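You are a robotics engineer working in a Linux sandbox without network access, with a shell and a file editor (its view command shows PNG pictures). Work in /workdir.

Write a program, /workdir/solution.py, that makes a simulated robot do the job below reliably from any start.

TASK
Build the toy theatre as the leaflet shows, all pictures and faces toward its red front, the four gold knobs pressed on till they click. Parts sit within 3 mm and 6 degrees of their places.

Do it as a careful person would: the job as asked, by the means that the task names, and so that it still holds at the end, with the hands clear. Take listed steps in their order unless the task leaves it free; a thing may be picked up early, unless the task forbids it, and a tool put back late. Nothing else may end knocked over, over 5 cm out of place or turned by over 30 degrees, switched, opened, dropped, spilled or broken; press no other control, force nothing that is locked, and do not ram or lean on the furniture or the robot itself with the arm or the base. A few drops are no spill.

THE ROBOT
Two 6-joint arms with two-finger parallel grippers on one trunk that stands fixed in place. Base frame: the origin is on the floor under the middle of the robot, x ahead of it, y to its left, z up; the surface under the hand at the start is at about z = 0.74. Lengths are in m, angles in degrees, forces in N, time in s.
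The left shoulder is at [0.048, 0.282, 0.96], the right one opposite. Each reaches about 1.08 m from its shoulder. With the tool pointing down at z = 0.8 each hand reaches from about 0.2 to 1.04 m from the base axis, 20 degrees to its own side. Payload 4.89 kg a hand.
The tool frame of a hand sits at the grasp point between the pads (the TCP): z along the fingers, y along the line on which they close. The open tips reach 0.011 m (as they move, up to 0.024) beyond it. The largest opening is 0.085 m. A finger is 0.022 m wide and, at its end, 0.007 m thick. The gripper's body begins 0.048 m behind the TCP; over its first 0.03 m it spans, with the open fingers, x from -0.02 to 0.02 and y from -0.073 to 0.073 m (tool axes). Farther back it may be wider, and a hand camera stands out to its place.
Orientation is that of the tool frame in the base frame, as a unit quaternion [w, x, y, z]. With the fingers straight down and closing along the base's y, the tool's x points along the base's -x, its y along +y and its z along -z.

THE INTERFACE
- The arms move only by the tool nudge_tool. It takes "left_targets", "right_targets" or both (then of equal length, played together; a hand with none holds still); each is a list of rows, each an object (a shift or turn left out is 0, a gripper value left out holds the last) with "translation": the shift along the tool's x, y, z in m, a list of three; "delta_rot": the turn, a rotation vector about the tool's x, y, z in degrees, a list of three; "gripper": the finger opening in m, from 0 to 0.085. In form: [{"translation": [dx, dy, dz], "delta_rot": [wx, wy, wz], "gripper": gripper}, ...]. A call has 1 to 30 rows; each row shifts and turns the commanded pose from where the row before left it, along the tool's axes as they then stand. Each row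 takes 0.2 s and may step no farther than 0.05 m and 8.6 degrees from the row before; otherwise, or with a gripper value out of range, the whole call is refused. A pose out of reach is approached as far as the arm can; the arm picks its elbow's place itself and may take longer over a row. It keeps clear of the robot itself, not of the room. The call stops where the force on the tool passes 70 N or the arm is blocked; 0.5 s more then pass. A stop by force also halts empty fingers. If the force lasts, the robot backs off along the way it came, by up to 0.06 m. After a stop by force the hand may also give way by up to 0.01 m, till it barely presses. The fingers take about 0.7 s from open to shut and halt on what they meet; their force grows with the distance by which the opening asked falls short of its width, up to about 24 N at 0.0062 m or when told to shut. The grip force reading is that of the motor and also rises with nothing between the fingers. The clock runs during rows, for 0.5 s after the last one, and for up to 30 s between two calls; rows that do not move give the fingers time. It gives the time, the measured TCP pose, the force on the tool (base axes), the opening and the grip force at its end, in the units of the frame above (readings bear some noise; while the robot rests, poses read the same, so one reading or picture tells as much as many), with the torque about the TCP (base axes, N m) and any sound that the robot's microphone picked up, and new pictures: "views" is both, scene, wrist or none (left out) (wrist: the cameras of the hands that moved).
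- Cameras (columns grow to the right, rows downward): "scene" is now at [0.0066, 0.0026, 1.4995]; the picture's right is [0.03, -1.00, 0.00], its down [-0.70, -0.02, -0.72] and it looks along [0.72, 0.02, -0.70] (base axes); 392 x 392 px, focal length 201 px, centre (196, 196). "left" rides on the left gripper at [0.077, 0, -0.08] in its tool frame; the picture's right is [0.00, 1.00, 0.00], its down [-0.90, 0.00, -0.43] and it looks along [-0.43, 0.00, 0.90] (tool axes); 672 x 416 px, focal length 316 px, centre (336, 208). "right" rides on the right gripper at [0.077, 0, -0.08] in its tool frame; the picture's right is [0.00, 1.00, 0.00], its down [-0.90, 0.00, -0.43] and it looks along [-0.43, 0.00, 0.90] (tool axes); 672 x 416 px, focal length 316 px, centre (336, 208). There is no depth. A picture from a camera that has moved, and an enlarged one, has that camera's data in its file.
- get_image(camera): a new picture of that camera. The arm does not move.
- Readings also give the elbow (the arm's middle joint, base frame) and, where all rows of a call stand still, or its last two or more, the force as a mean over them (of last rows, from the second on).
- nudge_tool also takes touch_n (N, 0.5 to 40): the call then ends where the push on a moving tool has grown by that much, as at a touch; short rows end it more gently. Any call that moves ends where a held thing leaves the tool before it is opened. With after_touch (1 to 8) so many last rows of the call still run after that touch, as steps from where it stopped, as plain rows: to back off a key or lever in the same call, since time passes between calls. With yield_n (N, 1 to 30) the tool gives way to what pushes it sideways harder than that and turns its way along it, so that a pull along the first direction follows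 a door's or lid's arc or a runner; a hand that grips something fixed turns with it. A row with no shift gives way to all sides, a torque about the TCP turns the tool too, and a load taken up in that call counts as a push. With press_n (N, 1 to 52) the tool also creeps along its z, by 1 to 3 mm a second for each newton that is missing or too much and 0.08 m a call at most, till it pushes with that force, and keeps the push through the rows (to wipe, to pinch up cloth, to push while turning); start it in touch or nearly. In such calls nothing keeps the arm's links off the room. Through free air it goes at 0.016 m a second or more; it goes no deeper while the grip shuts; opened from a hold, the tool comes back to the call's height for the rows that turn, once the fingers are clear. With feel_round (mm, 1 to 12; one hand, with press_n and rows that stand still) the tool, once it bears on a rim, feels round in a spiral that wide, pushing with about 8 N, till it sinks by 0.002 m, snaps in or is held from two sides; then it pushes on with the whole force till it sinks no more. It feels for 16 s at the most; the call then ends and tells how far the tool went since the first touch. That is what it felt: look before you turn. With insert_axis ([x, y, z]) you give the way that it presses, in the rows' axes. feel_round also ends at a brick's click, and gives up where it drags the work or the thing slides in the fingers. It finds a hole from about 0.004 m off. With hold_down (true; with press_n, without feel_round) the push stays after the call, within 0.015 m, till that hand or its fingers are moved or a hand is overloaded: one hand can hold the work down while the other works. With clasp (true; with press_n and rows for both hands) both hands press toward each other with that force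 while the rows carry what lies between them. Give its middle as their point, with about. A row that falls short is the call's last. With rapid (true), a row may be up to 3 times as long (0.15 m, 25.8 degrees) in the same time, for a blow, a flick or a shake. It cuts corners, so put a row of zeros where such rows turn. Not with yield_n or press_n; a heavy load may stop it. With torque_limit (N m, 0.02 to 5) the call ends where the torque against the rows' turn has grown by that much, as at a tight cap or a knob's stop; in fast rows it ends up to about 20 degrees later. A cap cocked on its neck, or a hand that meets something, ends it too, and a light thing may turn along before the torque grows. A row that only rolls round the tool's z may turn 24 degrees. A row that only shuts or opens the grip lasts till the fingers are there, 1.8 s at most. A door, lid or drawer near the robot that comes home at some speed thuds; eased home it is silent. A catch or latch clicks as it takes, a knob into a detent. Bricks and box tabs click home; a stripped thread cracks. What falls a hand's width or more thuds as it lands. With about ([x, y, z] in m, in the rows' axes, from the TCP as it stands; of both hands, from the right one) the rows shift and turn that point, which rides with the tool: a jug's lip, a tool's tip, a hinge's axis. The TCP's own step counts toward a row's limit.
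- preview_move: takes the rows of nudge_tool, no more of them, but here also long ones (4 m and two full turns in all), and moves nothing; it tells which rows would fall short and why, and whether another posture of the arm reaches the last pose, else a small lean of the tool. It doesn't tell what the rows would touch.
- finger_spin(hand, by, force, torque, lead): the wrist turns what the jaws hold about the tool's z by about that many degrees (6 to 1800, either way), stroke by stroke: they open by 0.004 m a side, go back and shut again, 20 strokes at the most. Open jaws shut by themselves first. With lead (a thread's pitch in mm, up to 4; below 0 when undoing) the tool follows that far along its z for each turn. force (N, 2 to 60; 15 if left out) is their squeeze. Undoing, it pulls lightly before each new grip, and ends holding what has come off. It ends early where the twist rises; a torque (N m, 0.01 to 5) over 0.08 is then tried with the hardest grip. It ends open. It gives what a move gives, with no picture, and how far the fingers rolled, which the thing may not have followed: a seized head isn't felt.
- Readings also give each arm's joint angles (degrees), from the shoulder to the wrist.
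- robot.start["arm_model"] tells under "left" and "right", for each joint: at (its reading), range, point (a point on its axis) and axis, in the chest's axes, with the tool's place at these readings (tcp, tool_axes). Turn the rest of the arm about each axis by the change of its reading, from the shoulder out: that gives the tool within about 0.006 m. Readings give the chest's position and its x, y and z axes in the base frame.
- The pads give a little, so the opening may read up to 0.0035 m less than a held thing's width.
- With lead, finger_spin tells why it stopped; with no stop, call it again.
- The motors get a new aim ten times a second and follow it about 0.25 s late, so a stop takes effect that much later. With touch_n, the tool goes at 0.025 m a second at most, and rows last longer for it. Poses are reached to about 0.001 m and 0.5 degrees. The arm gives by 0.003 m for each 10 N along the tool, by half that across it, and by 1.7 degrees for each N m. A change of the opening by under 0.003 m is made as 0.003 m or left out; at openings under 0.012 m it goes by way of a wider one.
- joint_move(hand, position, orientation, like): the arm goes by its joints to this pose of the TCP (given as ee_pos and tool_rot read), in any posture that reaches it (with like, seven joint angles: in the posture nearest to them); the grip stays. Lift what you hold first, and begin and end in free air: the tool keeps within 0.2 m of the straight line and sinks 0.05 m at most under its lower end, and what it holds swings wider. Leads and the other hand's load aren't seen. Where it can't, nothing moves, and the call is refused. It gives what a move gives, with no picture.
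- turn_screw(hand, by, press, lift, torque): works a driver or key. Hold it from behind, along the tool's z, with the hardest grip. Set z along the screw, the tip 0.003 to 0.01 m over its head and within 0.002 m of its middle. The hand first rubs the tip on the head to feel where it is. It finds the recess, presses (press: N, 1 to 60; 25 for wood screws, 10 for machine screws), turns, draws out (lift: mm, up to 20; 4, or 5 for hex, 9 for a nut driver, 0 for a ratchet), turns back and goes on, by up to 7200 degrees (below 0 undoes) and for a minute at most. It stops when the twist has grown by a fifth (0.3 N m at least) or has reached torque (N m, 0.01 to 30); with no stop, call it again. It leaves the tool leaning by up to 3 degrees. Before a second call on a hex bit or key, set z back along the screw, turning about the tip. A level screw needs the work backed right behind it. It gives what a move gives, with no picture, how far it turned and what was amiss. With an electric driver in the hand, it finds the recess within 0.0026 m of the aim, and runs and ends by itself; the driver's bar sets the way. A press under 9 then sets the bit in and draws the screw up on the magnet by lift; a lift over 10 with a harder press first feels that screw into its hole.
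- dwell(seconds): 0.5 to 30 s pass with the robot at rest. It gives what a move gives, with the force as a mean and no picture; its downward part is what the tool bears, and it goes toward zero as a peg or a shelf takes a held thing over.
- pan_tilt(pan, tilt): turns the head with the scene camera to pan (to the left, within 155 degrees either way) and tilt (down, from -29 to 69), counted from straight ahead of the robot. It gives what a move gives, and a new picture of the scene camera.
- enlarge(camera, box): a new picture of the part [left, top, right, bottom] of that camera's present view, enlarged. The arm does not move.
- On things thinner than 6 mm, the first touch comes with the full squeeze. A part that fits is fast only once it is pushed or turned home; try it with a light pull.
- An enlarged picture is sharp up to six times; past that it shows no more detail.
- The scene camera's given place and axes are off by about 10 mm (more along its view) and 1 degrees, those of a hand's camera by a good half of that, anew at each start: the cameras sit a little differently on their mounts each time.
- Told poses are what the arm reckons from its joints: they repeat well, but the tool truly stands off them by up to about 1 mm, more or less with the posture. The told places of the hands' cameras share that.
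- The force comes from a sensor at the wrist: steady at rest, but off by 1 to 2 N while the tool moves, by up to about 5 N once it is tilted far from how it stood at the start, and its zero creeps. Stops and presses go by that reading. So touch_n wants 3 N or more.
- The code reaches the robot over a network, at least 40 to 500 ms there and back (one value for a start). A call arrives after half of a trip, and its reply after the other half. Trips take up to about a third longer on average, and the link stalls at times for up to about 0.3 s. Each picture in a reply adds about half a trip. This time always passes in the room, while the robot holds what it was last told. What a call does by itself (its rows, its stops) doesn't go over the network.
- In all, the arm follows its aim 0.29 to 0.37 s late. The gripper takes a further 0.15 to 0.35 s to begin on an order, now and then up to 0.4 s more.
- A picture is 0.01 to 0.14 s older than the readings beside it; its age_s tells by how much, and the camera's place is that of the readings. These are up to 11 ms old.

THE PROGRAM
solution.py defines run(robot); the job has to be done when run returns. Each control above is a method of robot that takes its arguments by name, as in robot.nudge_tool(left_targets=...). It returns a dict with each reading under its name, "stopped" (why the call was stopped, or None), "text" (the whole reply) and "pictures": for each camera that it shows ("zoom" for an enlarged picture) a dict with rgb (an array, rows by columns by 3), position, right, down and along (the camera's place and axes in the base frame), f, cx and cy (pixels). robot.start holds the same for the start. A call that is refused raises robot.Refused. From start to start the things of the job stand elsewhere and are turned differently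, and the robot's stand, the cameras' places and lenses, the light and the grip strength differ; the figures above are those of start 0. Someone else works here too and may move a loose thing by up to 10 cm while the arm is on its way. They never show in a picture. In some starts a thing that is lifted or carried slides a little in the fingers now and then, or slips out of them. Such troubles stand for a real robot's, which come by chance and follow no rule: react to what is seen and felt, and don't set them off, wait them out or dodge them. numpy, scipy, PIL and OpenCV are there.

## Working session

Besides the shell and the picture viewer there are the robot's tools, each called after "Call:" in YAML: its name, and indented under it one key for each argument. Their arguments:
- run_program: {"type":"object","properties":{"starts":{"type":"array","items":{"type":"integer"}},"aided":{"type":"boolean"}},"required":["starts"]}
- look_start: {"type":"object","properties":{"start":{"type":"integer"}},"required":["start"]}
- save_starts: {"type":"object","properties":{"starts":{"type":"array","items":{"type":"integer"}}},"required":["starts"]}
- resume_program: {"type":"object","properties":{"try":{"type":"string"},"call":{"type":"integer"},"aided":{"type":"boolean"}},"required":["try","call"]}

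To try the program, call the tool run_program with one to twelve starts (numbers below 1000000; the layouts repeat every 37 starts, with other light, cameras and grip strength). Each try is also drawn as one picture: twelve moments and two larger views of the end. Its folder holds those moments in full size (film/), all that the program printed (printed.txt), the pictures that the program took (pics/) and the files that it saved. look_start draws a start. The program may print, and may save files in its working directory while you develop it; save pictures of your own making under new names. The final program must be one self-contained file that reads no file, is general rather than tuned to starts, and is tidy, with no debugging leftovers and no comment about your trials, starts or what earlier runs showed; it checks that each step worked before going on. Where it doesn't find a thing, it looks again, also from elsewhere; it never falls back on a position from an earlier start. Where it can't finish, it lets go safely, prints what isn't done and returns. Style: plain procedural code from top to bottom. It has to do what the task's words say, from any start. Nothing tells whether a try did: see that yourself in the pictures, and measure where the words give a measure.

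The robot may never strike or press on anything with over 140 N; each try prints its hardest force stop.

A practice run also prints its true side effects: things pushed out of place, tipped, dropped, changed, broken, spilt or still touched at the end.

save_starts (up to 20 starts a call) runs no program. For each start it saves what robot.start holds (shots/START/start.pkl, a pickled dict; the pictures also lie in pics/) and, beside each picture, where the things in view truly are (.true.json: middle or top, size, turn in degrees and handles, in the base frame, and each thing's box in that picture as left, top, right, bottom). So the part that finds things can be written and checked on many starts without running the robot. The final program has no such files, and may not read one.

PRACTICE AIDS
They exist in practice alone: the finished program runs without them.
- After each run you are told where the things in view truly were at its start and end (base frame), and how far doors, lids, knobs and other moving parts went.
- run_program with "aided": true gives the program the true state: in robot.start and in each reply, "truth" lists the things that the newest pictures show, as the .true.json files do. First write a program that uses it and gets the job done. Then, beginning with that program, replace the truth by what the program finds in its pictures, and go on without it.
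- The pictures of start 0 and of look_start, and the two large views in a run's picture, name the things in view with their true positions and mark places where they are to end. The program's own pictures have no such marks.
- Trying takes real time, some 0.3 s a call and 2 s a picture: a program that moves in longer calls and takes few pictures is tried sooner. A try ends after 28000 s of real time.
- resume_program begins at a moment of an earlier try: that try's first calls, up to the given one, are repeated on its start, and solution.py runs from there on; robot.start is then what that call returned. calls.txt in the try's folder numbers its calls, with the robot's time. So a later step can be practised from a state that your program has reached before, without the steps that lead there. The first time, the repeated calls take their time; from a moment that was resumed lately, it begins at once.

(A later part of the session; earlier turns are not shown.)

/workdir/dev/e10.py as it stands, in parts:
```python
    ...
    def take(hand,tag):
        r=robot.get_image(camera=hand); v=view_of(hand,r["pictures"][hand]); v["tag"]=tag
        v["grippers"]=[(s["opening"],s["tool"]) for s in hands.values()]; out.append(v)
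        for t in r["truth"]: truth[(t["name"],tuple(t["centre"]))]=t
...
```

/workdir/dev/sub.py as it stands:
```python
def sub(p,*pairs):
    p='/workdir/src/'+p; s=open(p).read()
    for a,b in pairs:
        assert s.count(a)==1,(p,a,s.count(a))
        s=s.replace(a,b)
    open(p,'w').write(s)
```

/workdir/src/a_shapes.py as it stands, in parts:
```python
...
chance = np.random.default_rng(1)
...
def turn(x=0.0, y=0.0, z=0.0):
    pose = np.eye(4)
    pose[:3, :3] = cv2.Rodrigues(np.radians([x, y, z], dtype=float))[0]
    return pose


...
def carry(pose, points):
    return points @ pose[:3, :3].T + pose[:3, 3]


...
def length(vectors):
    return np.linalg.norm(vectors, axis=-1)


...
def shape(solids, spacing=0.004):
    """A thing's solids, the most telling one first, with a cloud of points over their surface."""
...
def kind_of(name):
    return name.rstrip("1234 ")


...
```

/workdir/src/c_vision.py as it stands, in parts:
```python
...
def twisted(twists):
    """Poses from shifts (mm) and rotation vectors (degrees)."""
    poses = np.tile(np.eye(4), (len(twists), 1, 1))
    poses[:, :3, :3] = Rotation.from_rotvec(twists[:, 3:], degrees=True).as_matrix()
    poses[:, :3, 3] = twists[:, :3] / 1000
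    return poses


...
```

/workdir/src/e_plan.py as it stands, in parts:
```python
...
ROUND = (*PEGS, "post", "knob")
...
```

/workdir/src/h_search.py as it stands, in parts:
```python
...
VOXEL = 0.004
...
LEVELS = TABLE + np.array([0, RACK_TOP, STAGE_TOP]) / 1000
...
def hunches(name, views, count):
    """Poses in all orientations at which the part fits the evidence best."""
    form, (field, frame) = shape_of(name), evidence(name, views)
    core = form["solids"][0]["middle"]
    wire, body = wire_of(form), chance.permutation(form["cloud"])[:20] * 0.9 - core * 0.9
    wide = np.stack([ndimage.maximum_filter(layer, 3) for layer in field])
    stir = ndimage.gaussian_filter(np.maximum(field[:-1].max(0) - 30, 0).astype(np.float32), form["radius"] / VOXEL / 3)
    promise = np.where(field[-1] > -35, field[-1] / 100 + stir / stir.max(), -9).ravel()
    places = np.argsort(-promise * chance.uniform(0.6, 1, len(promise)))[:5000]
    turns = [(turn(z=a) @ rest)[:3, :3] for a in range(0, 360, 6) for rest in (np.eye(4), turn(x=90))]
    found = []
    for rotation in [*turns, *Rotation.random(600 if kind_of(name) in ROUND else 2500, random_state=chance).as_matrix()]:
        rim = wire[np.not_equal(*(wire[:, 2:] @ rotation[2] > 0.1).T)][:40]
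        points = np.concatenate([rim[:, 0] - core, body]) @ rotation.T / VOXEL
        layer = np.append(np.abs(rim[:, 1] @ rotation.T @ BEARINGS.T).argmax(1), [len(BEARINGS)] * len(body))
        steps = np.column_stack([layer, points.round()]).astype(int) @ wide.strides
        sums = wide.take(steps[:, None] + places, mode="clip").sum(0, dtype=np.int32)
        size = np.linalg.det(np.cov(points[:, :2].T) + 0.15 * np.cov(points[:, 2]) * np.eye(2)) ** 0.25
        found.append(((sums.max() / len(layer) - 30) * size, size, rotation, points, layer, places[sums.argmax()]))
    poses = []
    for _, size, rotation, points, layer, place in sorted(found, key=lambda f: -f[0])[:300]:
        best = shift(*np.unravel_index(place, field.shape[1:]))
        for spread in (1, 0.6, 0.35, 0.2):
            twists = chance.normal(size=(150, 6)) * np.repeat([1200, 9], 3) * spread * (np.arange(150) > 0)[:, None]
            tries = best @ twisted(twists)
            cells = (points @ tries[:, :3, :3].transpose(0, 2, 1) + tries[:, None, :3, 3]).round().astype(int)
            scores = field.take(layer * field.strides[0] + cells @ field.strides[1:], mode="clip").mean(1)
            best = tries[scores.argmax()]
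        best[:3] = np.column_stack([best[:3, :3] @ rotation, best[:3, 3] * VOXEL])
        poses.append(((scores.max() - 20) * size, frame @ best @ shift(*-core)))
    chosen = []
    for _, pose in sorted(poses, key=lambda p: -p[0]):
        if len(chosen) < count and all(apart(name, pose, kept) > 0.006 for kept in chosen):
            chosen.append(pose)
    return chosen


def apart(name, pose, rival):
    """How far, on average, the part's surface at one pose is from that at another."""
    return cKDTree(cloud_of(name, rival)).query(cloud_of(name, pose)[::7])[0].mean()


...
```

```bash
cd /workdir/src; cat i_rescue.py y_main.py z_debug.py
```

```text
# ---------------------------------------------------------------- taking up a part that fell

FACES, EDGES, HEIGHT = np.eye(4), turn(z=90), turn(x=90)
STAND_OFF = 0.12


def pinches(width, across, xs, zs):
    return [(width, mm(x, 0, z) @ across) for x in xs for z in zs]


PINCHES = {
    **{name: pinches(24, FACES, [0], (9, 14)) + pinches(20.5, FACES, [0], [41]) for name in PEGS},
    "knob": pinches(18, FACES, [0], (8, 12)),
    "post": pinches(14, FACES, [0], (20, 45, 75, 105, 128)),
    "toadstool": pinches(4, FACES, [0], (8, 26, 42)) + pinches(18, EDGES, [0], (3, 8, 20)) + pinches(38, EDGES, [0], [38]),
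    "hill": pinches(4, FACES, (-78, -40, 0, 40, 78), [28]) + pinches(4, FACES, (-45, 0, 45), (12, 40))
    + pinches(50.5, HEIGHT, (-48, 48), [25]) + pinches(53.5, HEIGHT, (-25, 0, 25), [27]),
    "fir": pinches(4, FACES, [0], (12, 38, 65, 88)) + pinches(26, EDGES, [0], (7, 12)) + pinches(56, EDGES, [0], [27])
    + pinches(43, EDGES, [0], [56]),
    "apple tree": pinches(4, FACES, [0], (12, 35, 92)) + pinches(4, FACES, (-15, 15), [73])
    + pinches(26, EDGES, [0], (12, 26)) + pinches(56, EDGES, [0], [73]),
    "curtain": pinches(4, FACES, (-7, 7), (15, 50, 85, 117)) + pinches(40, EDGES, [0], (30, 55, 85, 115)),
    "backdrop": pinches(4, FACES, (-82, 82), (28, 70, 110)) + pinches(4, FACES, (-40, 0, 40), (13, 110)),
    "back bar": pinches(22, FACES, (-95, -50, 0, 50, 95), [5]) + pinches(10, HEIGHT, (-95, -50, 50, 95), [5]),
    "gable": pinches(22, FACES, (-103, 103), [5]) + pinches(10, HEIGHT, (-103, 103), [5])
    + pinches(4, FACES, (-40, 0, 40), [34]),
}


def pinch_tools(width, pinch):
    """Tool poses at a pinch, the closing line along it or so many degrees more level, the tips clear of the tops below."""
    slope = math.degrees(math.asin(np.clip(pinch[2, 1], -1, 1)))
    frame = shift(*pinch[:3, 3]) @ turn(z=math.degrees(math.atan2(-pinch[0, 1], pinch[1, 1])))
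    for off, spin, lean in itertools.product({round(min(a, abs(slope))) for a in (0, 15, 30)}, BY_FACES, LEANS):
        tool = frame @ turn(x=slope - off * np.sign(slope)) @ turn(z=spin) @ turn(y=lean) @ DOWN
        tool = tool @ shift(z=0.007 + width / 2000 * math.sin(math.radians(off)) - fingertip(width / 1000))
        for lift in set(np.maximum(LEVELS + 0.001 - lowest(tool, width / 1000), 0)) if tool[2, 2] < -0.45 else ():
            yield above(tool, lift), off * np.sign(slope), frame


def loose_takes(name):
    """The ways in which a hand can take a fallen part, the best first."""
    form, pose, takes = shape_of(name), pose_of(name), []
    around = {hand: obstacles(hand, [name], True) for hand in hands}
    for width, pinch in PINCHES[kind_of(name)]:
        pinch, wide = pose @ pinch, max(width + 12, 26) / 1000
        for tool, off, frame in pinch_tools(width, pinch):
            contacts = carry(inverse(tool) @ pinch, np.outer((-1, 1), (0, width / 2000, 0)))
            bite = min(fingertip(width / 1000) - contacts[:, 2].max(), 0.009 - np.abs(contacts[:, 0]).max())
            aligned = frame @ turn(x=-off * (width < 12)) @ inverse(frame) @ pose
            if (bite < 0.0003 or gap(gripper(width / 1000), tool, cloud_of(name, aligned)) < -0.002
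                    or min(gap(gripper(wide), above(tool, up), cloud_of(name)) for up in (0, 0.015, 0.03)) < 0.002):
                continue
            cost = (abs(off) / 70 + 0.3 * (tilt(tool @ DOWN) / 45) ** 2 + 0.25 * max(0, 1 - bite / 0.005)
                    + 1.5 * length(pinch[:3, 3] - middle_of(name)))
            for hand in hands:
                worth = ease(hand, tool, wide, rise_over(name, tool), around[hand])
                if worth > -0.5 and min(ease(hand, tool, width / 1000, up, around[hand]) for up in (0.02, 0.045)) > -0.5:
                    takes.append({"worth": worth - cost - 0.0003 * abs(posture(hand, tool)[1]) - tried(hand, tool),
                                  "hand": hand, "name": name, "reach": inverse(pose) @ tool, "hold": inverse(tool) @ aligned,
                                  "width": width, "wide": wide, "firm": bite > 0.004 and abs(off) < 8,
                                  "shallow": np.abs(lowest(tool, width / 1000) - LEVELS).min() < 0.0012 and bite < 0.004})
    return sorted(takes, key=lambda take: -take["worth"])


def best_move(takes, goals):
    """The take that serves one of the goal poses best; without one, it names no hand."""
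    best = {"worth": -1.5}
    around = {hand: obstacles(hand, [take["name"] for take in takes], True) for hand in hands}
    for take, goal in itertools.product(takes, goals):
        hand, tool = take["hand"], goal @ inverse(take["hold"])
        cost = 0.3 * (tilt(tool @ DOWN) / 45) ** 2
        if tool[2, 2] < -0.53 and take["worth"] - cost > best["worth"]:
            end = ease(hand, tool, openings(take["width"])[1], 0.05, around[hand])
            worth = take["worth"] - cost - 0.6 * (1 - end) - 0.0003 * abs(posture(hand, tool)[1])
            if end > -0.5 and worth > best["worth"]:
                best = {**take, "worth": worth, "goal": goal}
    return best


def seat_holds(hand, label):
    """The holds with which that hand can seat a part, with their worth."""
    kind, around, holds = SEATS[label]["kind"], obstacles(hand, free_parts(label), True), []
    for grasp in grasps(kind, lambda width: seat_pose(label), 36):
        ends = [ease(hand, tool, openings(grasp["width"])[1], 0.05, around) for tool in grasp["tools"]]
        for tool, end in zip(grasp["tools"], [max(ends)] * len(ends) if kind in ROUND + EITHER_WAY else ends):
            if end > -0.5:
                holds.append({"worth": end - grasp["cost"], "hold": inverse(tool) @ grasp["pose"], "hand": hand,
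                              "width": grasp["width"], "wide": openings(grasp["width"])[0] - 0.008, "firm": True})
    return holds


def finger_cloud(take):
    """Points on the giving hand, open to let go, in the part's axes."""
    opening = openings(take["width"])[1]
    return carry(inverse(take["hold"]), shape(gripper(opening)["solids"], 0.006)["cloud"])


def room_beside(giving, hold):
    return min(gap(gripper(hold["wide"]), inverse(hold["hold"]) @ shift(z=-back), giving) for back in (0, 0.025, 0.05))


def meetings(take, hold):
    """Poses for the part, high over the table, at which both hands reach it at ease, the best first."""
    poses = twisted(np.hstack([chance.uniform((420, -150, 1000), (720, 150, 1080), (6000, 3)),
                               Rotation.random(6000, random_state=chance).as_rotvec(degrees=True)]))
    tools = [poses @ inverse(plan["hold"]) for plan in (take, hold)]
    around = {"points": obstacles(take["hand"], [take["name"]])["points"], "arm": np.array([(0, 0, 0, 0.0)])}
    found = []
    for k in np.flatnonzero(np.maximum(tools[0][:, 2, 2], tools[1][:, 2, 2]) < -0.25):
        stands = [(plan["hand"], tool[k] @ shift(z=-back)) for back in (0, STAND_OFF)
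                  for plan, tool in zip((take, hold), tools)]
        spares, rolls, balls = zip(*[posture(*stand) for stand in stands])
        if min(spares) > 0.02 and max(np.abs(rolls)) < 200:
            room = (length(balls[0][:9, None, :3] - balls[1][:9, :3]) - balls[0][:9, 3:] - balls[1][:9, 3]).min()
            leans = sum((tilt(tool @ DOWN) / 90) ** 2 for _, tool in stands[:2])
            found.append((min(room / 0.25, 1) + min(min(spares) / 0.1, 1) - leans - max(np.abs(rolls)) / 400, k, stands))
    return [poses[k] for _, k, stands in sorted(found, key=lambda f: -f[0])[:6]
            if all(clearance(*stand, 0.04, around) > 0.025 for stand in stands)]


def handovers(take, holds):
    """Holds for the other hand that keep clear of the giving one, each with a pose to meet at."""
    giving = finger_cloud(take)
    rooms = [(room_beside(giving, hold), hold) for hold in holds]
    for room, hold in sorted(rooms, key=lambda r: -min(r[0] / 0.025, 1) - r[1]["worth"])[:4]:
        if room > 0.005:
            yield from ((hold, pose) for pose in meetings(take, hold)[:2])


def measure_in_hand(giver):
    """Finds out by both cameras how the part sits in the giving hand."""
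    name, views = hands[giver]["load"], [photo(hand) for hand in hands]
    pivot = inverse(hands[giver]["hold"]) @ shift(z=fingertip(hands[giver]["opening"]) - 0.004)
    fits = [seek(name, views, pose_of(name), np.array([1, 0.5, 1, 2, 2, 1]) * size, pivot) for size in (1, 3, 6)]
    things[name]["pose"], score = max(fits, key=lambda fit: standing_out(name, views, fit[0]))
    adjust(views, [name], [unknown((2, 2, 2, 3, 3, 3), [name], pivot=pivot),
                           unknown((0.8, 0.8, 0.8, 0.15, 0.15, 0.15), views=[v for v in views if v["hand"] == giver])], (4, 3))
    if seen(name, views) < 0.45:
        raise RuntimeError(f"the {name} is not seen in the hand")
    hands[giver]["hold"] = inverse(hands[giver]["tool"]) @ pose_of(name)


def hand_over(giver, label):
    """Passes the part to the other hand, which takes it as its seat needs."""
    taker, name = other(giver), hands[giver]["load"]
    holds = seat_holds(taker, label)

    def taking(back=0.0):
        return pose_of(name) @ inverse(hold["hold"]) @ shift(z=-back)

    for hold, meeting in handovers({**hands[giver]["plan"], "hold": hands[giver]["hold"]}, holds):
        park(taker)
        fingers(taker, hold["wide"])
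        if (go(giver, meeting @ inverse(hands[giver]["hold"]), 60) and go(taker, taking(STAND_OFF), 60)
                and joints_allow(taker, [taking()])):
            break
    else:
        raise RuntimeError(f"the hands find no way to pass the {name}")
    for back in (0.045, 0.0):
        measure_in_hand(giver)
        if room_beside(finger_cloud({**hands[giver]["plan"], "hold": hands[giver]["hold"]}), hold) < 0.003:
            raise RuntimeError(f"the {name} has slid too far to be passed")
        settle(taker, taking(back + 0.04 * (back == 0)))
    if glide(taker, taking(), step=0.004, touch_n=5):
        glide(taker, hands[taker]["tool"] @ shift(z=-0.05), step=0.01)
        raise RuntimeError(f"the {taker} hand met something on its way to the {name}")
    fingers(taker, 0)
    if not gripping(taker, hold["width"]):
        fingers(taker, hold["wide"])
        glide(taker, taking(STAND_OFF), step=0.01)
        raise RuntimeError(f"the fingers missed the {name}")
    hands[giver]["load"] = None
    hands[taker].update(load=name, plan={**hands[giver]["plan"], **hold}, hold=inverse(hands[taker]["tool"]) @ pose_of(name))
    centre_load(taker)
    fingers(giver, openings(hands[giver]["plan"]["width"])[1])
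    glide(giver, hands[giver]["tool"] @ shift(z=-STAND_OFF), step=0.01)
    park(giver)


def plan_standing(name, takes):
    spots = free_spots(name, theatre_site(), count=5) if kind_of(name) in STANDS else []
    return best_move(takes, [pose for spot in spots for pose in turned(name, spot)])


def plan_lying(name, takes):
    """A plan to lay the part flat on a free piece of the table, else to put it there as it lies now."""
    kind = kind_of(name)
    flat_ways = [turn(y=side * 90) if kind in ROUND else turn(x=side * (78 if kind == "gable" else 90)) for side in (1, -1)]
    for rests in (flat_ways, [shift(*-pose_of(name)[:3, 3]) @ pose_of(name)]):
        plan = best_move(takes, [spot for rest in rests for spot in free_spots(name, theatre_site(), rest, 6)])
        if "hand" in plan:
            break
    return plan


def move(plan):
    """Carries out a plan to put a part elsewhere, if there is one; tells whether there was."""
    if "hand" in plan:
        pick_up(plan)
        put_down(plan["hand"], plan["goal"])
    return "hand" in plan


def stand_up(name):
    return kind_of(name) in STANDS and move(plan_standing(name, loose_takes(name)))


def put_back(hand):
    """Sets down a part that cannot be seated as it is held: in its rack if it has one, else on the table."""
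    name = hands[hand]["load"]
    takes = [{**hands[hand]["plan"], "hold": hands[hand]["hold"], "worth": 1}]
    plan = best_move(takes, [pose for _, label, slot in sockets(name) for pose in alike(kind_of(name), slot)
                             if not label and takes[0]["firm"]])
    for planner in (plan_standing, plan_lying):
        plan = plan if "hand" in plan else planner(name, takes)
    if "hand" not in plan:
        raise RuntimeError(f"no place to put the {name} down")
    put_down(hand, plan["goal"])


def take_up(name, label):
    """Takes a fallen part to seat it or to pass it on; if neither will do, it is put in a better place."""
    takes = loose_takes(name)
    direct = best_move([take for take in takes if take["firm"]], alike(kind_of(name), seat_pose(label)))
    if direct["worth"] > 0.2 and name not in PEGS:
        return pick_up(direct)
    if move(plan_standing(name, takes)):
        return None
    holds = {hand: seat_holds(other(hand), label) if kind_of(name) != "knob" else [] for hand in hands}
    for take in [take for take in takes if holds[take["hand"]]][:40]:
        if next(handovers(take, holds[take["hand"]]), None):
            return pick_up({**take, "firm": False})
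    if "hand" in direct:
        return pick_up(direct)
    if not move(plan_lying(name, takes)):
        raise RuntimeError(f"no hand can get at the {name} where it lies")
# ---------------------------------------------------------------- the job

def fetch(label):
    """Takes up the part for a seat; one that stands badly is first set in a better place."""
    fallen = [name for name in free_parts(label) if things[name].get("fallen")]
    if fallen:
        return take_up(fallen[0], label)
    if label == "gable":
        find_stars()
    plan = plan_seat(label)
    name, pose = plan["name"], pose_of(plan["name"])
    if on_the_table(name) and (plan["worth"] < 0.25 or plan["width"] != GRIPS[kind_of(name)][0]["width"]):
        spots = []
        for things[name]["pose"] in free_spots(name, theatre_site()):
            if plan_carry(name, alike(kind_of(name), seat_pose(label)))["worth"] > plan["worth"] + 0.25:
                spots.append(pose_of(name))
        things[name]["pose"] = pose
        if set_aside(name, spots):
            plan = plan_seat(label)
    return pick_up(plan) if "hand" in plan else take_up(name, label)


def work_on(label):
    """Brings a part into its seat and finishes it there."""
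    for _ in range(8):
        hand, name = holder(), sitter(label)
        if name and things[name]["done"]:
            return
        if name:
            link["part"] = name
            (turn_to_front if name in PEGS else press_knob)(name)
            things[name]["done"] = True
        elif not hand:
            fetch(label)
        elif hands[hand]["plan"].get("mishaps", 0) > 1:
            put_back(hand)
        elif not hands[hand]["plan"]["firm"]:
            hand_over(hand, label)
        else:
            name = hands[hand]["load"]
            insert(hand, label)
            let_go(hand)
            check_seated(hand, name, label)
    raise RuntimeError(f"the {label} gets no nearer to its seat")


def clear_hands():
    """After a mishap: finds out what the hands still hold, and draws them up and away."""
    for hand, state in hands.items():
        send(hand, [{}] * 3)
        if state["load"] and gripping(hand, state["plan"]["width"]):
            state["plan"]["mishaps"] = state["plan"].get("mishaps", 0) + 1
        else:
            state["load"] = None
        if lowest(state["tool"], state["opening"], load_of(hand)) < TABLE + 0.22:
            if not state["load"]:
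                fingers(hand, min(state["opening"] + 0.008, 0.085))
            rise(hand, 0.06)
    if link["part"] in PARTS and link["part"] in things and not holder():
        lose(link["part"])


def still_there(name, views):
    """A thing that the pictures hardly show is taken to be where it was."""
    views = best_views(name, views, pose_of(name), 5)
    hidden = sum(template(view, name, pose_of(name), 20)["size"] for view in views) < 60
    return hidden or refit(name, views, 0.5 if things[name].get("on") else 0.6)


def look_again():
    """Looks over the table; what is not where it was is searched for."""
    views = overview()
    for name in BASES:
        if name not in things or not still_there(name, views):
            find_standing(name, views)
    for name in PARTS:
        if name in things and not (holder() and name == link["part"]) and not still_there(name, views):
            lose(name)
    for name in [name for name in PARTS if name not in things]:
        look_for(name, views)


def persist(step, *arguments):
    """Runs a step; after a mishap it looks over the table again and has another go. Tells whether it worked."""
    for attempt in range(7):
        try:
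            if attempt:
                clear_hands()
            if attempt or any(name not in things for name in PARTS):
                look_again()
            link["part"] = hands[holder()]["load"] if holder() else None
            step(*arguments)
            return True
        except Exception as mishap:
            print("Mishap:", mishap)
    return False


def withdraw():
    if holder():
        put_back(holder())
    for hand in hands:
        park(hand)


def run(robot):
    wake(robot)
    survey()
    persist(make_room)
    left_to_do = list(SEATS)
    while left_to_do and persist(work_on, left_to_do[0]):
        left_to_do.pop(0)
    withdraw()
    print("Not done: " + ", ".join(left_to_do) if left_to_do else "The theatre is built.")
import pickle, time, traceback, base64, zlib
_log=open("log.txt","w"); _n={"calls":0,"t":0,"pic":0,"depth":0}
def L(*a): _log.write(f"[{_n['calls']} {_n['t']:.0f} {time.process_time():.0f}] "+" ".join(str(x) for x in a)+"\n"); _log.flush()
def _f(x,d=1): return np.round(np.array(x,float),d).tolist()
class _Robot:
    def __init__(s,r): s.r=r; s.start=r.start; s.Refused=r.Refused
    def __getattr__(s,k):
        def call(**kw):
            rep=getattr(s.r,k)(**kw); _n["calls"]+=1; _n["t"]=rep.get("time_s",_n["t"])
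            if "truth" in rep and rep.get("pictures"): _n["truth"]=_n.get("truth",[])[-5:]+[rep["truth"]]
            if k=="preview_move":
                _n["pv"]=_n.get("pv",0)+1
                if _n["pv"]==1 or "would fall short" in rep["text"]: L("   preview",rep["text"].replace("\n"," | ")[:330])
                return rep
            if "feel_round" in kw: L("   feel",[l.split(":")[-1] for l in rep["text"].splitlines() if "first touch" in l],(rep.get("stopped") or "").split(":")[1:2]); return rep
            heard=[l for l in rep["text"].splitlines() if "heard" in l]
            if rep.get("stopped") or heard:
                h="left" if "left_targets" in kw else "right"
                L("   stop:",(rep.get("stopped") or "").replace("stopped in ","").replace(" hand)",")")[:44],heard,_f(rep.get(h+"_ee_pos",0),4),_f(rep.get(h+"_contact_force",0)))
            return rep
        return call
def _draw(view,names):
    im=view["image"].copy()
    for n in names:
        sh=template(view,n,pose_of(n),150)
        for q in project(view,carry(pose_of(n),sh["points"])):
            cv2.circle(im,(int(round(q[0]*16)),int(round(q[1]*16))),8,(0,255,255) if n==names[0] else (255,0,255),-1,cv2.LINE_8,4)
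    return im
def _save(tag,views,names):
    global chance
    keep=chance; chance=np.random.default_rng(0)
    cv2.imwrite(f"o{_n['calls']:04d}_{tag.replace(' ','')}.jpg",np.hstack([_draw(v,names) for v in views])[:,:,::-1]); chance=keep
def _slim(v): return {**{k:v[k] for k in ("hand","told","camera","f","centre","image")},"grippers":[([k for k,g in gripper_shapes.items() if g is f][0]/1000,t) for f,t in v["grippers"]]}
def _state(): return {"lost":dict(lost),"things":{k:dict(v) for k,v in things.items()},"hands":{h:{k:v for k,v in s.items() if k!="view"} for h,s in hands.items()},"link":{k:v for k,v in link.items() if k not in("robot","views")}}
def _wrap(name,before=None,after=None):
    f=globals()[name]
    def g(*a,**k):
        c=before(*a,**k) if before else None
        try: r=f(*a,**k)
        except Exception as e:
            if not getattr(e,"told",0):
                L("!!",name,e if isinstance(e,RuntimeError) else "Traceback "+" / ".join(traceback.format_exc().splitlines()[-7:])[:700]); e.told=1
            raise
        if after: after(r,c,*a,**k)
        return r
    globals()[name]=g
def _m_before(name,label,views,spread,pivot=np.eye(4)):
    pickle.dump({**_state(),"views":[_slim(v) for v in views],"args":(name,label,spread,pivot)},open(f"m{_n['calls']:04d}.pkl","wb"))
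    return pose_of(name),pose_of("stage")
def _m_after(r,c,name,label,views,spread,pivot=None):
    off=inverse(seat_pose(label))@pose_of(name); d=inverse(c[0])@pose_of(name); s=inverse(c[1])@pose_of("stage")
    L(f"  meas {r:.2f} off",_f(off[:3,3]*1000),_f(rotation_of(off@turn(z=-heading(off)*(kind_of(name) in ROUND)))),"chg",_f(d[:3,3]*1000),_f(rotation_of(d)),"stage",_f([*s[:2,3]*1000,heading(s)]))
    _save(name,views,[name,"stage",*supports(label)])
_wrap("measure",_m_before,_m_after)
_last={}
_wrap("photo",None,lambda r,c,*a,**k:_last.update(view=r,views=_last.get("views",[])[-3:]+[r]))
def _l_after(r,c,hand,name,*a):
    d=inverse(c)@pose_of(name); L(f"  look {seen(name,[_last['view']]):.2f}",_f(d[:3,3]*1000),_f(rotation_of(d))); _save("look"+name,[_last["view"]],[name])
_wrap("look_at",lambda h,n,*a:pose_of(n),_l_after)
_wrap("take_hold",lambda p:"hand" in p and L(" plan",p["name"],p["hand"],f"lean {tilt(pose_of(p['name'])@p['reach']@DOWN):.0f} worth {p['worth']:.2f} w {p['width']}"+" loose"*(not p['firm'])+" shallow"*bool(p.get('shallow'))),lambda r,c,p:L("  grip",_f(hands[p["hand"]]["opening"]*1000),_f(hands[p["hand"]]["force"])))
def _p_before(label):
    L("==",label); pickle.dump(_state(),open(f"s{_n['calls']:04d}.pkl","wb"))
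_wrap("work_on",_p_before)
_wrap("make_room",lambda:_p_before("room"))
_wrap("look_again",lambda:L("-- look again"),lambda r,c:L("   missing",[n for n in [*SEARCHES,*IN_RACK["left rack"],*IN_RACK["right rack"]] if n not in things]))
_wrap("drag",lambda b,h,w:L(" drag",b,h,_f(w*1000)))
_wrap("put_down",lambda h,g:L(" put down",_f(g[:2,3],3),_f(heading(g)),"tilt",_f(tilt(g),0),"lean",_f(tilt(g@inverse(hands[h]["hold"])@DOWN),0)))
def _truth(mid):
    T=[t for ts in _n.get("truth",[]) for t in ts if "centre" in t]
    if T:
        t=min(T[::-1],key=lambda t:length(np.array(t["centre"])-mid)); return t["name"],_f((mid-t["centre"])*1000)
def _s_after(r,c,name,views,*a):
    L(f"  search {name} {len(views)}v {r[1]:.2f}",_f(carry(r[0],shape_of(name)["middle"]),3),"up",_f(r[0][2,:3],2))
_wrap("search",lambda n,V,g:pickle.dump({**_state(),"views":[_slim(v) for v in V],"name":n,"guesses":g},open(f"q{_n['calls']:04d}.pkl","wb")),_s_after)
def _e_before(name,views,pose): pickle.dump({**_state(),"views":[_slim(v) for v in views],"name":name,"pose":pose},open(f"e{_n['calls']:04d}.pkl","wb"))
def _e_after(r,c,name,views,pose):
    L("  enter",name,{k:v for k,v in things[name].items() if k!="pose"},_f(middle_of(name),3),"up",_f(pose_of(name)[2,:3],2),"low",_f(1000*(cloud_of(name)[:,2].min()-TABLE)),_truth(middle_of(name)))
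    _save("enter"+name,best_views(name,views,pose,3),[name])
_wrap("enter",_e_before,_e_after)
_wrap("look_for",None,lambda r,c,name,views:name in things or (L("  not found",name),pickle.dump({**_state(),"views":[_slim(v) for v in views],"name":name},open(f"n{_n['calls']:04d}.pkl","wb"))))
_wrap("take_up",lambda n,l:(L(" take up",n),pickle.dump({**_state(),"args":(n,l)},open(f"t{_n['calls']:04d}.pkl","wb"))))
_wrap("hand_over",lambda g,l:(L(" hand over from",g),pickle.dump({**_state(),"args":(g,l)},open(f"h{_n['calls']:04d}.pkl","wb"))))
_wrap("put_back",lambda h:(L(" put back",h),pickle.dump({**_state(),"args":(h,)},open(f"b{_n['calls']:04d}.pkl","wb"))))
def _h_after(r,c,giver):
    name=hands[giver]["load"]; d=inverse(c)@pose_of(name); V=_last["views"][-2:]
    L(f"  in hand {seen(name,V):.2f}",_f(d[:3,3]*1000),_f(rotation_of(d)),_truth(middle_of(name))); _save("hand"+name,V,[name])
    pickle.dump({**_state(),"views":[_slim(v) for v in V],"args":(giver,c)},open(f"i{_n['calls']:04d}.pkl","wb"))
_wrap("measure_in_hand",lambda g:pose_of(hands[g]["load"]),_h_after)
def _f_after(r,c,name,view):
    L("  facing",None if r is None else _f(wrap(r-heading(pose_of("stage"))))); _save("face"+name,[view],[name])
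    pickle.dump({**_state(),"views":[_slim(view)],"args":(name,)},open(f"f{_n['calls']:04d}.pkl","wb"))
_wrap("facing",None,_f_after)
_wrap("overview",None,lambda r,c,*a:pickle.dump({**_state(),"views":[_slim(v) for v in r],"truth":_n.get("truth")},open(f"v{_n['calls']:04d}.pkl","wb")))
def _g_after(r,c,hand,*stops,**k):
    miss=length(hands[hand]["tool"][:3,3]-stops[-1][:3,3])
    if miss>0.005: L("   short",hand,_f(miss*1000),"goal",_f(coordinates(hand,stops[-1]),3),"at",_f(coordinates(hand,hands[hand]["tool"]),3))
    if hands[hand]["load"] and "step" not in k: L("   carry low point",_f([1000*(lowest(s,0,load_of(hand))-TABLE) for s in stops],0))
_wrap("glide",None,_g_after)
for _k in ("go","travel","insert","check_seated","pick_up","press_knob","turn_to_front","set_aside","fetch","loose_takes","best_move","move","clear_hands","survey","send"): _wrap(_k)
_run=run
def run(robot):
    if RESUME:
        S=pickle.loads(zlib.decompress(base64.b64decode(RESUME))); _n["calls"]=S["calls"]
        def _wake(r):
            things.update(S["things"]); lost.update(S.get("lost",{})); link.update(S["link"],robot=r)
            for h in hands: hands[h].update(S["hands"][h],view={"f":316.3,"centre":np.array([335.5,207.5]),"image":np.zeros((416,672,3),np.uint8),"hand":h})
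        globals().update(wake=_wake,survey=lambda:None)
        globals()["SEATS_ALL"]=dict(SEATS)
    try: _run(_Robot(robot))
    except Exception: L(traceback.format_exc()); import builtins; builtins.print("TRACEBACK")
    L("end"); pickle.dump(_state(),open("end.pkl","wb"))
def print(*a): L("print",*a)
```

```bash
cd /workdir/dev; cat bs.py; echo ------; cat v17.py; echo ------; cat x_drop.py; echo -----; cat sim.py; echo ----; cat lib.py; cat sub.py; cat ../build.py; ls cases
```

```text
"""bs.py nviews case.. : search benchmark"""
exec(open('/workdir/dev/v13.py').read().split("if __name__")[0])
FS=sorted(os.path.basename(f)[:-4] for f in glob.glob('/workdir/dev/cases/*.pkl'))
def prepared(f,n):
    c=f'/workdir/dev/cases/{f}.fit'; S=case(f); lost.clear()
    if os.path.exists(c): things.clear(); things.update(pickle.load(open(c,'rb')))
    else:
        for x in [*BASES,*PARTS]:
            if x in things and not still_there(x,S['views']): print('  gone',x); del things[x]
        pickle.dump(things,open(c,'wb'))
    return S,S['views']+S['more'][:n]
if __name__=='__main__':
  for f in [g for a in sys.argv[2:] for g in FS if a in g]:
    S,V=prepared(f,int(sys.argv[1])); name=S['name']; t=time.time(); _h=hunches; H=[]
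    def hunches(*a): H[:]=_h(*a); return H
    pose,w=search(name,V,[]); hunches=_h
    print(f,name,f"worth {w:.2f} err {1000*apart(name,pose,S['gt']):.0f}",'hunch',[k for k,p in enumerate(H) if apart(name,p,S['gt'])<.007],f'{time.time()-t:.0f}s',flush=True)
------
exec(open('/workdir/dev/bs.py').read().split("if __name__")[0].replace('"""bs','"""',1)) if 0 else None
src=open('/workdir/dev/bs.py').read(); exec(src[:src.rindex("if __name__")])
import inspect
H=open('/workdir/src/h_search.py').read(); H=H[H.index('def hunches'):H.index('def apart')].replace("    return chosen","    return locals()"); exec(H)
for f in sys.argv[1:]:
    S,V=prepared('023_'+f,6); name=S['name']; Lc=hunches(name,V,12); gt=inverse(Lc['frame'])@S['gt']; field=Lc['field']; core=Lc['core']
    c=carry(gt,core)/VOXEL; P=np.array(np.unravel_index(Lc['places'],field.shape[1:])).T
    print(f,'nearest place',length(P-c).min().round(1),'promise',Lc['promise'].reshape(field.shape[1:])[tuple(c.round().astype(int))].round(2),'of',np.percentile(Lc['promise'][Lc['places']],[0,50,100]))
    R=gt[:3,:3]; wire=Lc['wire']; rim=wire[np.not_equal(*(wire[:, 2:] @ R[2] > 0.1).T)][:40]
    pts=np.concatenate([rim[:,0]-core,Lc['body']])@R.T/VOXEL; layer=np.append(np.abs(rim[:, 1] @ R.T @ BEARINGS.T).argmax(1),[len(BEARINGS)]*20); q=(pts+c).round().astype(int)
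    size=np.linalg.det(np.cov(pts[:, :2].T) + 0.15 * np.cov(pts[:, 2]) * np.eye(2)) ** 0.25
    for nm,A,b in (('wide',Lc['wide'],30),('field',field,20)):
        v=A[layer,q[:,0],q[:,1],q[:,2]]; print('  ',nm,'E',v[:40].mean(),'C',v[40:].mean(),'score',((v.mean()-b)*size).round())
    print('   coarse ranks',np.round(sorted([x[0] for x in Lc['found']])[::-1])[[0,10,100,300]],'fine',np.round(sorted([x[0] for x in Lc['poses']])[::-1])[[0,10,50,100]])
    for p in Lc['chosen'][:6]:
        g=inverse(Lc['frame'])@p; R=g[:3,:3]; rim=wire[np.not_equal(*(wire[:, 2:] @ R[2] > 0.1).T)]; q=(carry(g,rim[:,0])/VOXEL).round().astype(int).clip(0,np.array(field.shape[1:])-1); b=(carry(g,Lc['body']+core)/VOXEL).round().astype(int).clip(0,np.array(field.shape[1:])-1)
        print('     ',F(carry(p,core),3),F(p[2,:3],2),'E',field[np.abs(rim[:, 1] @ R.T @ BEARINGS.T).argmax(1),q[:,0],q[:,1],q[:,2]].mean().round(),'C',field[-1][tuple(b.T)].mean().round(),f'overlap {1000*overlap(name,p):.1f}')
------
_insert=insert; _D={}
def insert(hand,label):
    if not _D:
        rng=_D["rng"]=np.random.default_rng(int(abs(hands["left"]["true"][0,3])*1e7)); K=list(SEATS)
        _D["drop"]=set([rng.choice(K[:3]),*rng.choice(K[3:10],3,replace=False),rng.choice(K[10:14]),rng.choice(K[14:16]),rng.choice(K[16:])])
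        L("drops",sorted(map(str,_D["drop"])))
    if label not in _D["drop"]: return _insert(hand,label)
    _D["drop"].remove(label); _glide=glide; name=hands[hand]["load"]
    def dropping(h,*stops,**k):
        if h!=hand: return _glide(h,*stops,**k)
        ends=[coordinates(hand,p) for p in (hands[hand]["tool"],*stops)]
        path=[p for a,b in zip(ends,ends[1:]) for p in between(a,b,.04,8)]; n=int(_D["rng"].uniform(0,1)**2*len(path))+1
        send(hand,rows_along([hands[hand]["tool"],*path[:n]])); where=middle_of(name); hands[hand]["load"]=None
        fingers(hand,hands[hand]["opening"]+.010); L(" DROPPED",name,_f(where,3),n,len(path))
        raise RuntimeError("practice drop")
    globals()["glide"]=dropping
    try: _insert(hand,label)
    finally: globals()["glide"]=_glide
def turn_to_front(name): pass
def _run(robot):
    wake(robot); survey(); persist(make_room)
    for label in SEATS:
        if not all(map(sitter,SEATS[label]["on"])) or "knob" in label and not (sitter("gable") and sitter("back bar")): continue
        if not persist(work_on,label):
            L("GAVE UP",label)
            try: clear_hands()
            except Exception: pass
            if holder(): break
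            for n in [n for n in PARTS if n not in things or things[n].get("fallen")]: PARTS.remove(n)
            if _D.setdefault("fails",0)>0: break
            _D["fails"]+=1
    withdraw()
-----
"""sim.py first last : kinematic dry run of planning and routing on made-up layouts (negative: the recorded ones)"""
exec(open('/workdir/dev/lib.py').read())
import copy,traceback
LAY=pickle.load(open('/workdir/dev/layouts.pkl','rb'))
class Robot:
    class Refused(Exception): pass
N={'calls':0}; LOG=[]
def send(hand,rows,**o):
    st=hands[hand]; N['calls']+=bool(rows)
    if o.get('touch_n')==5: link['heard']='snap'; st['tool']=shift(z=-.008)@st['tool']; return 'touch'
    for r in rows:
        if 'gripper' in r: st['opening']=r['gripper'] or (st['opening'] if st['load'] else st.pop('pending',0))
        else: st['tool']=st['tool']@shift(*r.get('translation',(0,0,0)))@turn(*r.get('delta_rot',(0,0,0)))
    if posture(hand,st['tool'])[0]<-0.004: LOG.append(f'unreachable {hand}')
    if st['load']: relocate(st['load'],st['tool']@st['hold'])
def joints_allow(h,s): return True
def look_at(*a): pass
def photo(hand,*a): return {}
def measure(*a,**k): return .9
def doubt(*a): return 1+chance.random()
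def framing(*a): return {'grippers':[]}
def seek(name,views,pose,*a,**k): return pose,.9
def adjust(*a,**k): pass
def find_stars(): pass
def look_again():
    overview()
    for n in list(GONE): look_for(n,[])
GONE={}
def lose(name): GONE[name]=things.pop(name)
def look_for(name,views): things[name]=GONE.pop(name)
def measure_in_hand(g): LOG.append('handover')
def facing(name,view):
    things[name]['looks']=things[name].get('looks',0)+1
    return heading(pose_of('stage'))+(0 if things[name]['looks']>1 else chance.uniform(-180,180))
def touch_down(hand,depth,force=4,up=UP):
    slide(hand,up*(-depth+.007*(force==4))); return force==4
_th=take_hold
def take_hold(plan):
    if 'hand' in plan:
        hands[plan['hand']]['pending']=plan['width']/1000
        if plan['worth']<0: LOG.append(f"({plan['name']} {plan['worth']:.2f})")
    _th(plan)
def print_(*a): LOG.append('!'+N['label']+': '+str(a[-1]))
def make(seed):
    rng=np.random.default_rng(abs(seed)); U=rng.uniform
    S=copy.deepcopy(LAY[-seed-1 if seed<0 else 0]); things.clear(); things.update(S['things']); link.update(S['link'],robot=Robot,tried=[],part=None)
    for h in hands: hands[h].update(S['hands'][h],tool=parking(h),load=None,opening=0.)
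    if seed<0: return
    while True:
        T=shift(rng.choice([U(.27,.32),U(.48,.65),U(.58,.65)]),rng.choice([-.58,-.58,-.63,-.68]),TABLE)@turn(z=-90); things.clear()
        link.update(table=T,walls=[inverse(T)[a]*-1+[0,0,0,f] for a,f in ((0,.02),(1,.72))]); things['other work']={'pose':T}
        def put(n,x,y,a,gap_=.018,tries=60):
            for _ in range(tries):
                p=T@shift(-U(*x)/100,U(*y)/100)@turn(z=U(*a)+180*(n=='gable')*rng.integers(2)); c=cloud_of(n,p)
                if on_table(c[:,:2],.012).all() and nearest(np.concatenate([cloud_of(m) for m in things]),c).min()>gap_ and min(length(p[:2,3]-shoulder(h)[:2]) for h in hands)<1.045:
                    things[n]={'pose':p}
                    for part,(u,v) in IN_RACK.get(n,{}).items(): things[part]={'pose':p@mm(u,v,6),'on':n}
                    return True
        if (put('leaflet',(55,69),(43,47),(-3,10)) and put('stage',(53,64),(22,28),(0,360)) and put('left rack',(85,93),(24,27),(-17,10)) and put('right rack',(26,36),(23,32),(-22,26))
            and put('gable',(55,64) if U()<.8 else (35,70),(5,11),(-13,13)) and put('back bar',(18,38),(4,15),(-20,15))
            and all(put(n,(13,65),(4,50),(0,1)) for n in PEGS) and all(put(f'knob {k}',(74,106),(3,20),(0,1)) for k in (1,2,3,4))): return
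def job(seed):
    make(seed); LOG.clear(); N['calls']=0; t=time.time(); N['label']='room'; ok='ok'
    try:
        persist(make_room)
        for N['label'] in SEATS:
            if not persist(work_on,N['label']): raise RuntimeError
        for h in hands: park(h)
    except RuntimeError: ok='FAIL'
    except Exception: ok='CRASH '+traceback.format_exc()[-250:].replace(chr(10),'')
    out=[]; [out.append(l) for l in LOG if l not in out]
    sys.stdout.write(f"{seed} {ok} x{link['table'][0,3]:.2f} {N['calls']}c {time.time()-t:.0f}s {' '.join(out)}\n"); sys.stdout.flush()
if __name__=='__main__':
    print=print_
    for seed in (range(int(sys.argv[1]),int(sys.argv[2])) if len(sys.argv)==3 else map(int,sys.argv[2:] or sys.argv[1:])): job(seed)
----
import pickle,sys,time,glob,os
os.environ.setdefault('OMP_NUM_THREADS','1')
for _f in sorted(glob.glob('/workdir/src/[a-y]_*.py')): exec(compile(open(_f).read(),_f,'exec'))
np.set_printoptions(precision=3,suppress=True,linewidth=170)
STARTS=[0,1,2,3,6,7,9,12,13,14,16,18]
def load(s):
    d=pickle.load(open(f'/workdir/runs/013_start{s}/data.pkl','rb'))
    things.clear()
    for h in hands.values(): h['true']=np.eye(4); h['white']=np.ones(3,np.float32)
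    for v in d['views']: v['grippers']=[(gripper(o),t) for o,t in v['grippers']]
    return d['views'],d['truth']
PAL=np.array([[160,160,160],[230,170,80],[255,0,0],[255,120,200],[130,0,200],[0,80,255],[0,180,0],[0,0,0]],np.uint8)
def draw(view,names,sc=1,crop=None):
    im=cv2.resize(view['image'],None,fx=sc,fy=sc,interpolation=cv2.INTER_CUBIC); allp=[]
    for n in names:
        sh=template(view,n,pose_of(n),600)
        p=(project(view,carry(pose_of(n),sh['points']))+.5)*sc-.5; allp.append(p)
        for q,w in zip(p,sh['weight']):
            cv2.circle(im,(int(round(q[0]*16)),int(round(q[1]*16))),10 if sc>1 else 4,(0,255,255) if w>.5 else (255,255,0),-1,cv2.LINE_8,4)
    if crop:
        c=np.concatenate(allp); c=(c.min(0)+c.max(0))/2 if len(c) else np.array([0,0])
        im=cv2.getRectSubPix(im,crop,(float(round(c[0]))+.5*(1-crop[0]%2),float(round(c[1]))+.5*(1-crop[1]%2)))
    return im
def sheet(ims,cols,f='/workdir/pics/m.png',sc=1):
    ims=list(ims); h=max(i.shape[0] for i in ims); w=max(i.shape[1] for i in ims)
    ims=[cv2.copyMakeBorder(i,0,h-i.shape[0],0,w-i.shape[1],0) for i in ims]
    while len(ims)%cols: ims.append(ims[0]*0)
    m=np.vstack([np.hstack(ims[i:i+cols]) for i in range(0,len(ims),cols)])
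    if sc!=1: m=cv2.resize(m,None,fx=sc,fy=sc,interpolation=cv2.INTER_AREA)
    cv2.imwrite(f,m[:,:,::-1])
def loadcal(s):
    V,T=load(s); P,H=pickle.load(open('/workdir/dev/cal13.pkl','rb'))[s]
    for h in hands: hands[h]['true'],hands[h]['white']=H[h]
    for v in V: v['camera']=v['told']@hands[v['hand']]['true']
    things['stage']={'pose':P}
    return V,T
def offsets(m):
    "per matched point: local point, local 3D shift (mm, in the local xy plane or z) that explains the miss"
    v=m['view']; P=pose_of(m['name']); X=carry(P,m['points']); miss=((m['pixels']-project(v,X))*m['across']).sum(1)
    g=np.stack([((project(v,X+1e-6*P[:3,k])-project(v,X))*m['across']).sum(1) for k in range(3)],1)*1e3
    return m['points']*1000,miss,g,m['weight']
NAMES={'toadstool flat':'toadstool','hill flat':'hill','fir tree flat':'fir','apple tree flat':'apple tree','castle backdrop':'backdrop','curtain flat':'curtain','theatre post':'post','star gable':'gable','back bar':'back bar','post knob':'knob','theatre stage':'stage'}
def kind_true(t):
    if t['name']=='peg doll': return {55:'queen',64:'wizard',52:'green doll'}[round(max(t['size'])*1000)]
    return NAMES.get(t['name'])
def from_truth(T):
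    n={}
    for t in T:
        k=kind_true(t)
        if k is None or k=='stage': continue
        name=k
        if k in('curtain','post','knob'): n[k]=n.get(k,0)+1; name=f'{k} {n[k]}'
        things[name]={'pose':shift(*t['centre'])@turn(z=t['yaw'])@shift(*-SHAPES[k]['middle'])}
    things['left rack']={'pose':pose_of('hill')@mm(0,40,-6)}
    c=np.mean([pose_of(f'post {i}')[:3,3] for i in (1,2,3,4)],0)
    things['right rack']={'pose':shift(c[0],c[1],TABLE)@turn(z=heading(pose_of('post 1')))@mm(0,40,0)}
def ortho(V,z,x0=.2,x1=1.35,y0=-.75,y1=.75,res=.002):
    P=np.stack(np.meshgrid(np.arange(x1,x0,-res),np.arange(y1,y0,-res),[z],indexing='ij'),-1)[:,:,0]
    acc=0;W=1e-6
    for v in V:
        p=project(v,P); w=in_frame(v,p)*(lookup(develop(v)['labels'],p)!=DARK)*((v['camera'][2,3]-z)/length(P-v['camera'][:3,3]))**12
        acc=acc+cv2.remap(v['image'],p.astype(np.float32),None,1)*w[...,None]; W=W+w
    return (acc/W[...,None]).astype(np.uint8)
def loadm(f):
    d=pickle.load(open(f,'rb')); things.clear(); things.update(d['things']); link.update(d['link'])
    for h in hands: hands[h].update(d['hands'][h])
    for v in d.get('views',[]): v['grippers']=[(gripper(o),t) for o,t in v['grippers']]
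    return d.get('views'),d.get('args')
def F(x,d=1): return ' '.join(f'{v:5.{d}f}' for v in np.ravel(x))
def state(f):
    S=pickle.load(open(f if f[0]=='/' else '/workdir/runs/'+f,'rb')); things.clear(); things.update(S['things']); link.update(S['link']); lost.update(S.get('lost',{}))
    for h in hands: hands[h].update(S['hands'][h]); hands[h].setdefault('view',{"f":316.3,"centre":np.array([335.5,207.5]),"image":np.zeros((416,672,3),np.uint8),"hand":h})
    for v in S.get('views',[]): v['grippers']=[(gripper(o),t) for o,t in v['grippers']]
    return S

def crops(V,c,size=.24,n=4,px=330,names=()):
    out=[]
    for v in V:
        p=project(v,c)
        if in_frame(v,p,15) and lookup(develop(v)['labels'],p)!=DARK or in_frame(v,p,15) and v['f']>400:
            s=int(size*v['f']/length(c-v['camera'][:3,3])); im=draw(v,names) if names else v['image']
            out.append((min(p[0],672-p[0],p[1],416-p[1],s/2)+s/50,cv2.resize(cv2.getRectSubPix(im,(s,s),tuple(map(float,p))),(px,px),interpolation=cv2.INTER_CUBIC)))
    out=[o[1] for o in sorted(out,key=lambda o:-o[0])[:n]]
    return out+[np.zeros((px,px,3),np.uint8)]*(n-len(out))
def pics(run,lo,hi):
    import json; V=[]
    for f in sorted(glob.glob(f'/workdir/runs/{run}/pics/*.json'),key=lambda f:int(os.path.basename(f).split('_')[0])):
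        k=int(os.path.basename(f).split('_')[0])
        if lo<=k<=hi and 'true' not in f and 'scene' not in f:
            j=json.load(open(f)); V.append((k,j,f))
    return V
def sub(p,*pairs):
    p='/workdir/src/'+p; s=open(p).read()
    for a,b in pairs:
        assert s.count(a)==1,(p,a,s.count(a))
        s=s.replace(a,b)
    open(p,'w').write(s)
"""build.py [final | RUN CALL] [--extra file]"""
import sys,glob,pickle,zlib,base64
a=sys.argv[1:]; extra=''
if '--extra' in a: i=a.index('--extra'); extra=open(a[i+1]).read(); a=a[:i]
parts=[open(f).read().strip('\n') for f in sorted(glob.glob('/workdir/src/[a-y]_*.py'))]
s='\n\n\n'.join(parts)+'\n'
if a!=['final']:
    R=''
    if a:
        S=pickle.load(open(glob.glob(f'/workdir/runs/{a[0]}*/s{int(a[1]):04d}.pkl')[0],'rb')); S['calls']=int(a[1]); R=base64.b64encode(zlib.compress(pickle.dumps(S))).decode()
    s+=f'\n\nRESUME={R!r}\n'+open('/workdir/src/z_debug.py').read()+'\n'+extra
compile(s,'solution.py','exec'); open('/workdir/solution.py','w').write(s); print(len(s.splitlines()),'lines')
023_37_0100.pkl
023_37_0195.pkl
023_37_0343.pkl
023_37_0519.fit
023_37_0519.pkl
023_38_0128.pkl
023_38_0243.pkl
023_38_0447.pkl
023_38_0566.pkl
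023_38_0725.pkl
023_38_0934.pkl
023_38_1108.pkl
023_39_0308.pkl
023_39_0431.fit
023_39_0431.pkl
023_39_1300.fit
023_39_1300.pkl
023_40_0132.pkl
023_40_0364.pkl
023_40_0531.pkl
023_40_0679.pkl
023_40_0921.pkl
023_43_0126.pkl
023_43_0299.pkl
023_43_0396.pkl
023_43_0572.pkl
023_43_0694.pkl
023_43_0882.pkl
023_43_1056.pkl
023_44_0336.pkl
```

```bash
cd /workdir/dev; cp -r ../src ../src_024pre; python3 - <<'E'
exec(open('/workdir/dev/sub.py').read())
sub('h_search.py',
('''    places = np.argsort(-promise * chance.uniform(0.6, 1, len(promise)))[:5000]
    turns = [(turn(z=a) @ rest)[:3, :3] for a in range(0, 360, 6) for rest in (np.eye(4), turn(x=90))]
    found = []
    for rotation in [*turns, *Rotation.random(600 if kind_of(name) in ROUND else 2500, random_state=chance).as_matrix()]:
''','''    ranked = np.argsort(-promise * chance.uniform(0.6, 1, len(promise)))[:np.sum(promise > -9) + 1]
    tries = [(rotation, ranked[:5000]) for rotation in
             Rotation.random(600 if kind_of(name) in ROUND else 2500, random_state=chance).as_matrix()]
    for rest, level in itertools.product((np.eye(4), turn(x=90)), LEVELS):
        floor = round((level - frame[2, 3] - carry(rest, form["corners"] - core)[:, 2].min()) / VOXEL)
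        places = np.append(ranked[ranked % field.shape[3] == floor][:8000], ranked[0])
        tries += [((turn(z=angle) @ rest)[:3, :3], places) for angle in range(0, 360, 6)]
    found = []
    for rotation, places in tries:
'''),
('''            tries = best @ twisted(twists)
            cells = (points @ tries[:, :3, :3].transpose(0, 2, 1) + tries[:, None, :3, 3]).round().astype(int)
            scores = field.take(layer * field.strides[0] + cells @ field.strides[1:], mode="clip").mean(1)
            best = tries[scores.argmax()]''','''            near = best @ twisted(twists)
            cells = (points @ near[:, :3, :3].transpose(0, 2, 1) + near[:, None, :3, 3]).round().astype(int)
            scores = field.take(layer * field.strides[0] + cells @ field.strides[1:], mode="clip").mean(1)
            best = near[scores.argmax()]'''),
('''        if len(chosen) < count and all(apart(name, pose, kept) > 0.006 for kept in chosen):
            chosen.append(pose)''','''        crowd = [kept for kept in chosen if length(carry(pose, core) - carry(kept, core)) < 0.04]
        if len(chosen) < count and len(crowd) < 5 and all(apart(name, pose, kept) > 0.006 for kept in crowd):
            chosen.append(pose)'''))
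E
(python3 bs.py 6 39_0431 37_0519 & python3 bs.py 6 39_1300 39_0308; wait)
```

```text
023_39_1300 fir worth 1.15 err 1 hunch [10] 19s
023_39_0431 apple tree worth 0.97 err 1 hunch [0] 20s
023_39_0308 queen worth 1.21 err 1 hunch [0, 1, 2] 15s
023_37_0519 curtain 1 worth 1.04 err 1 hunch [2, 4] 21s
```

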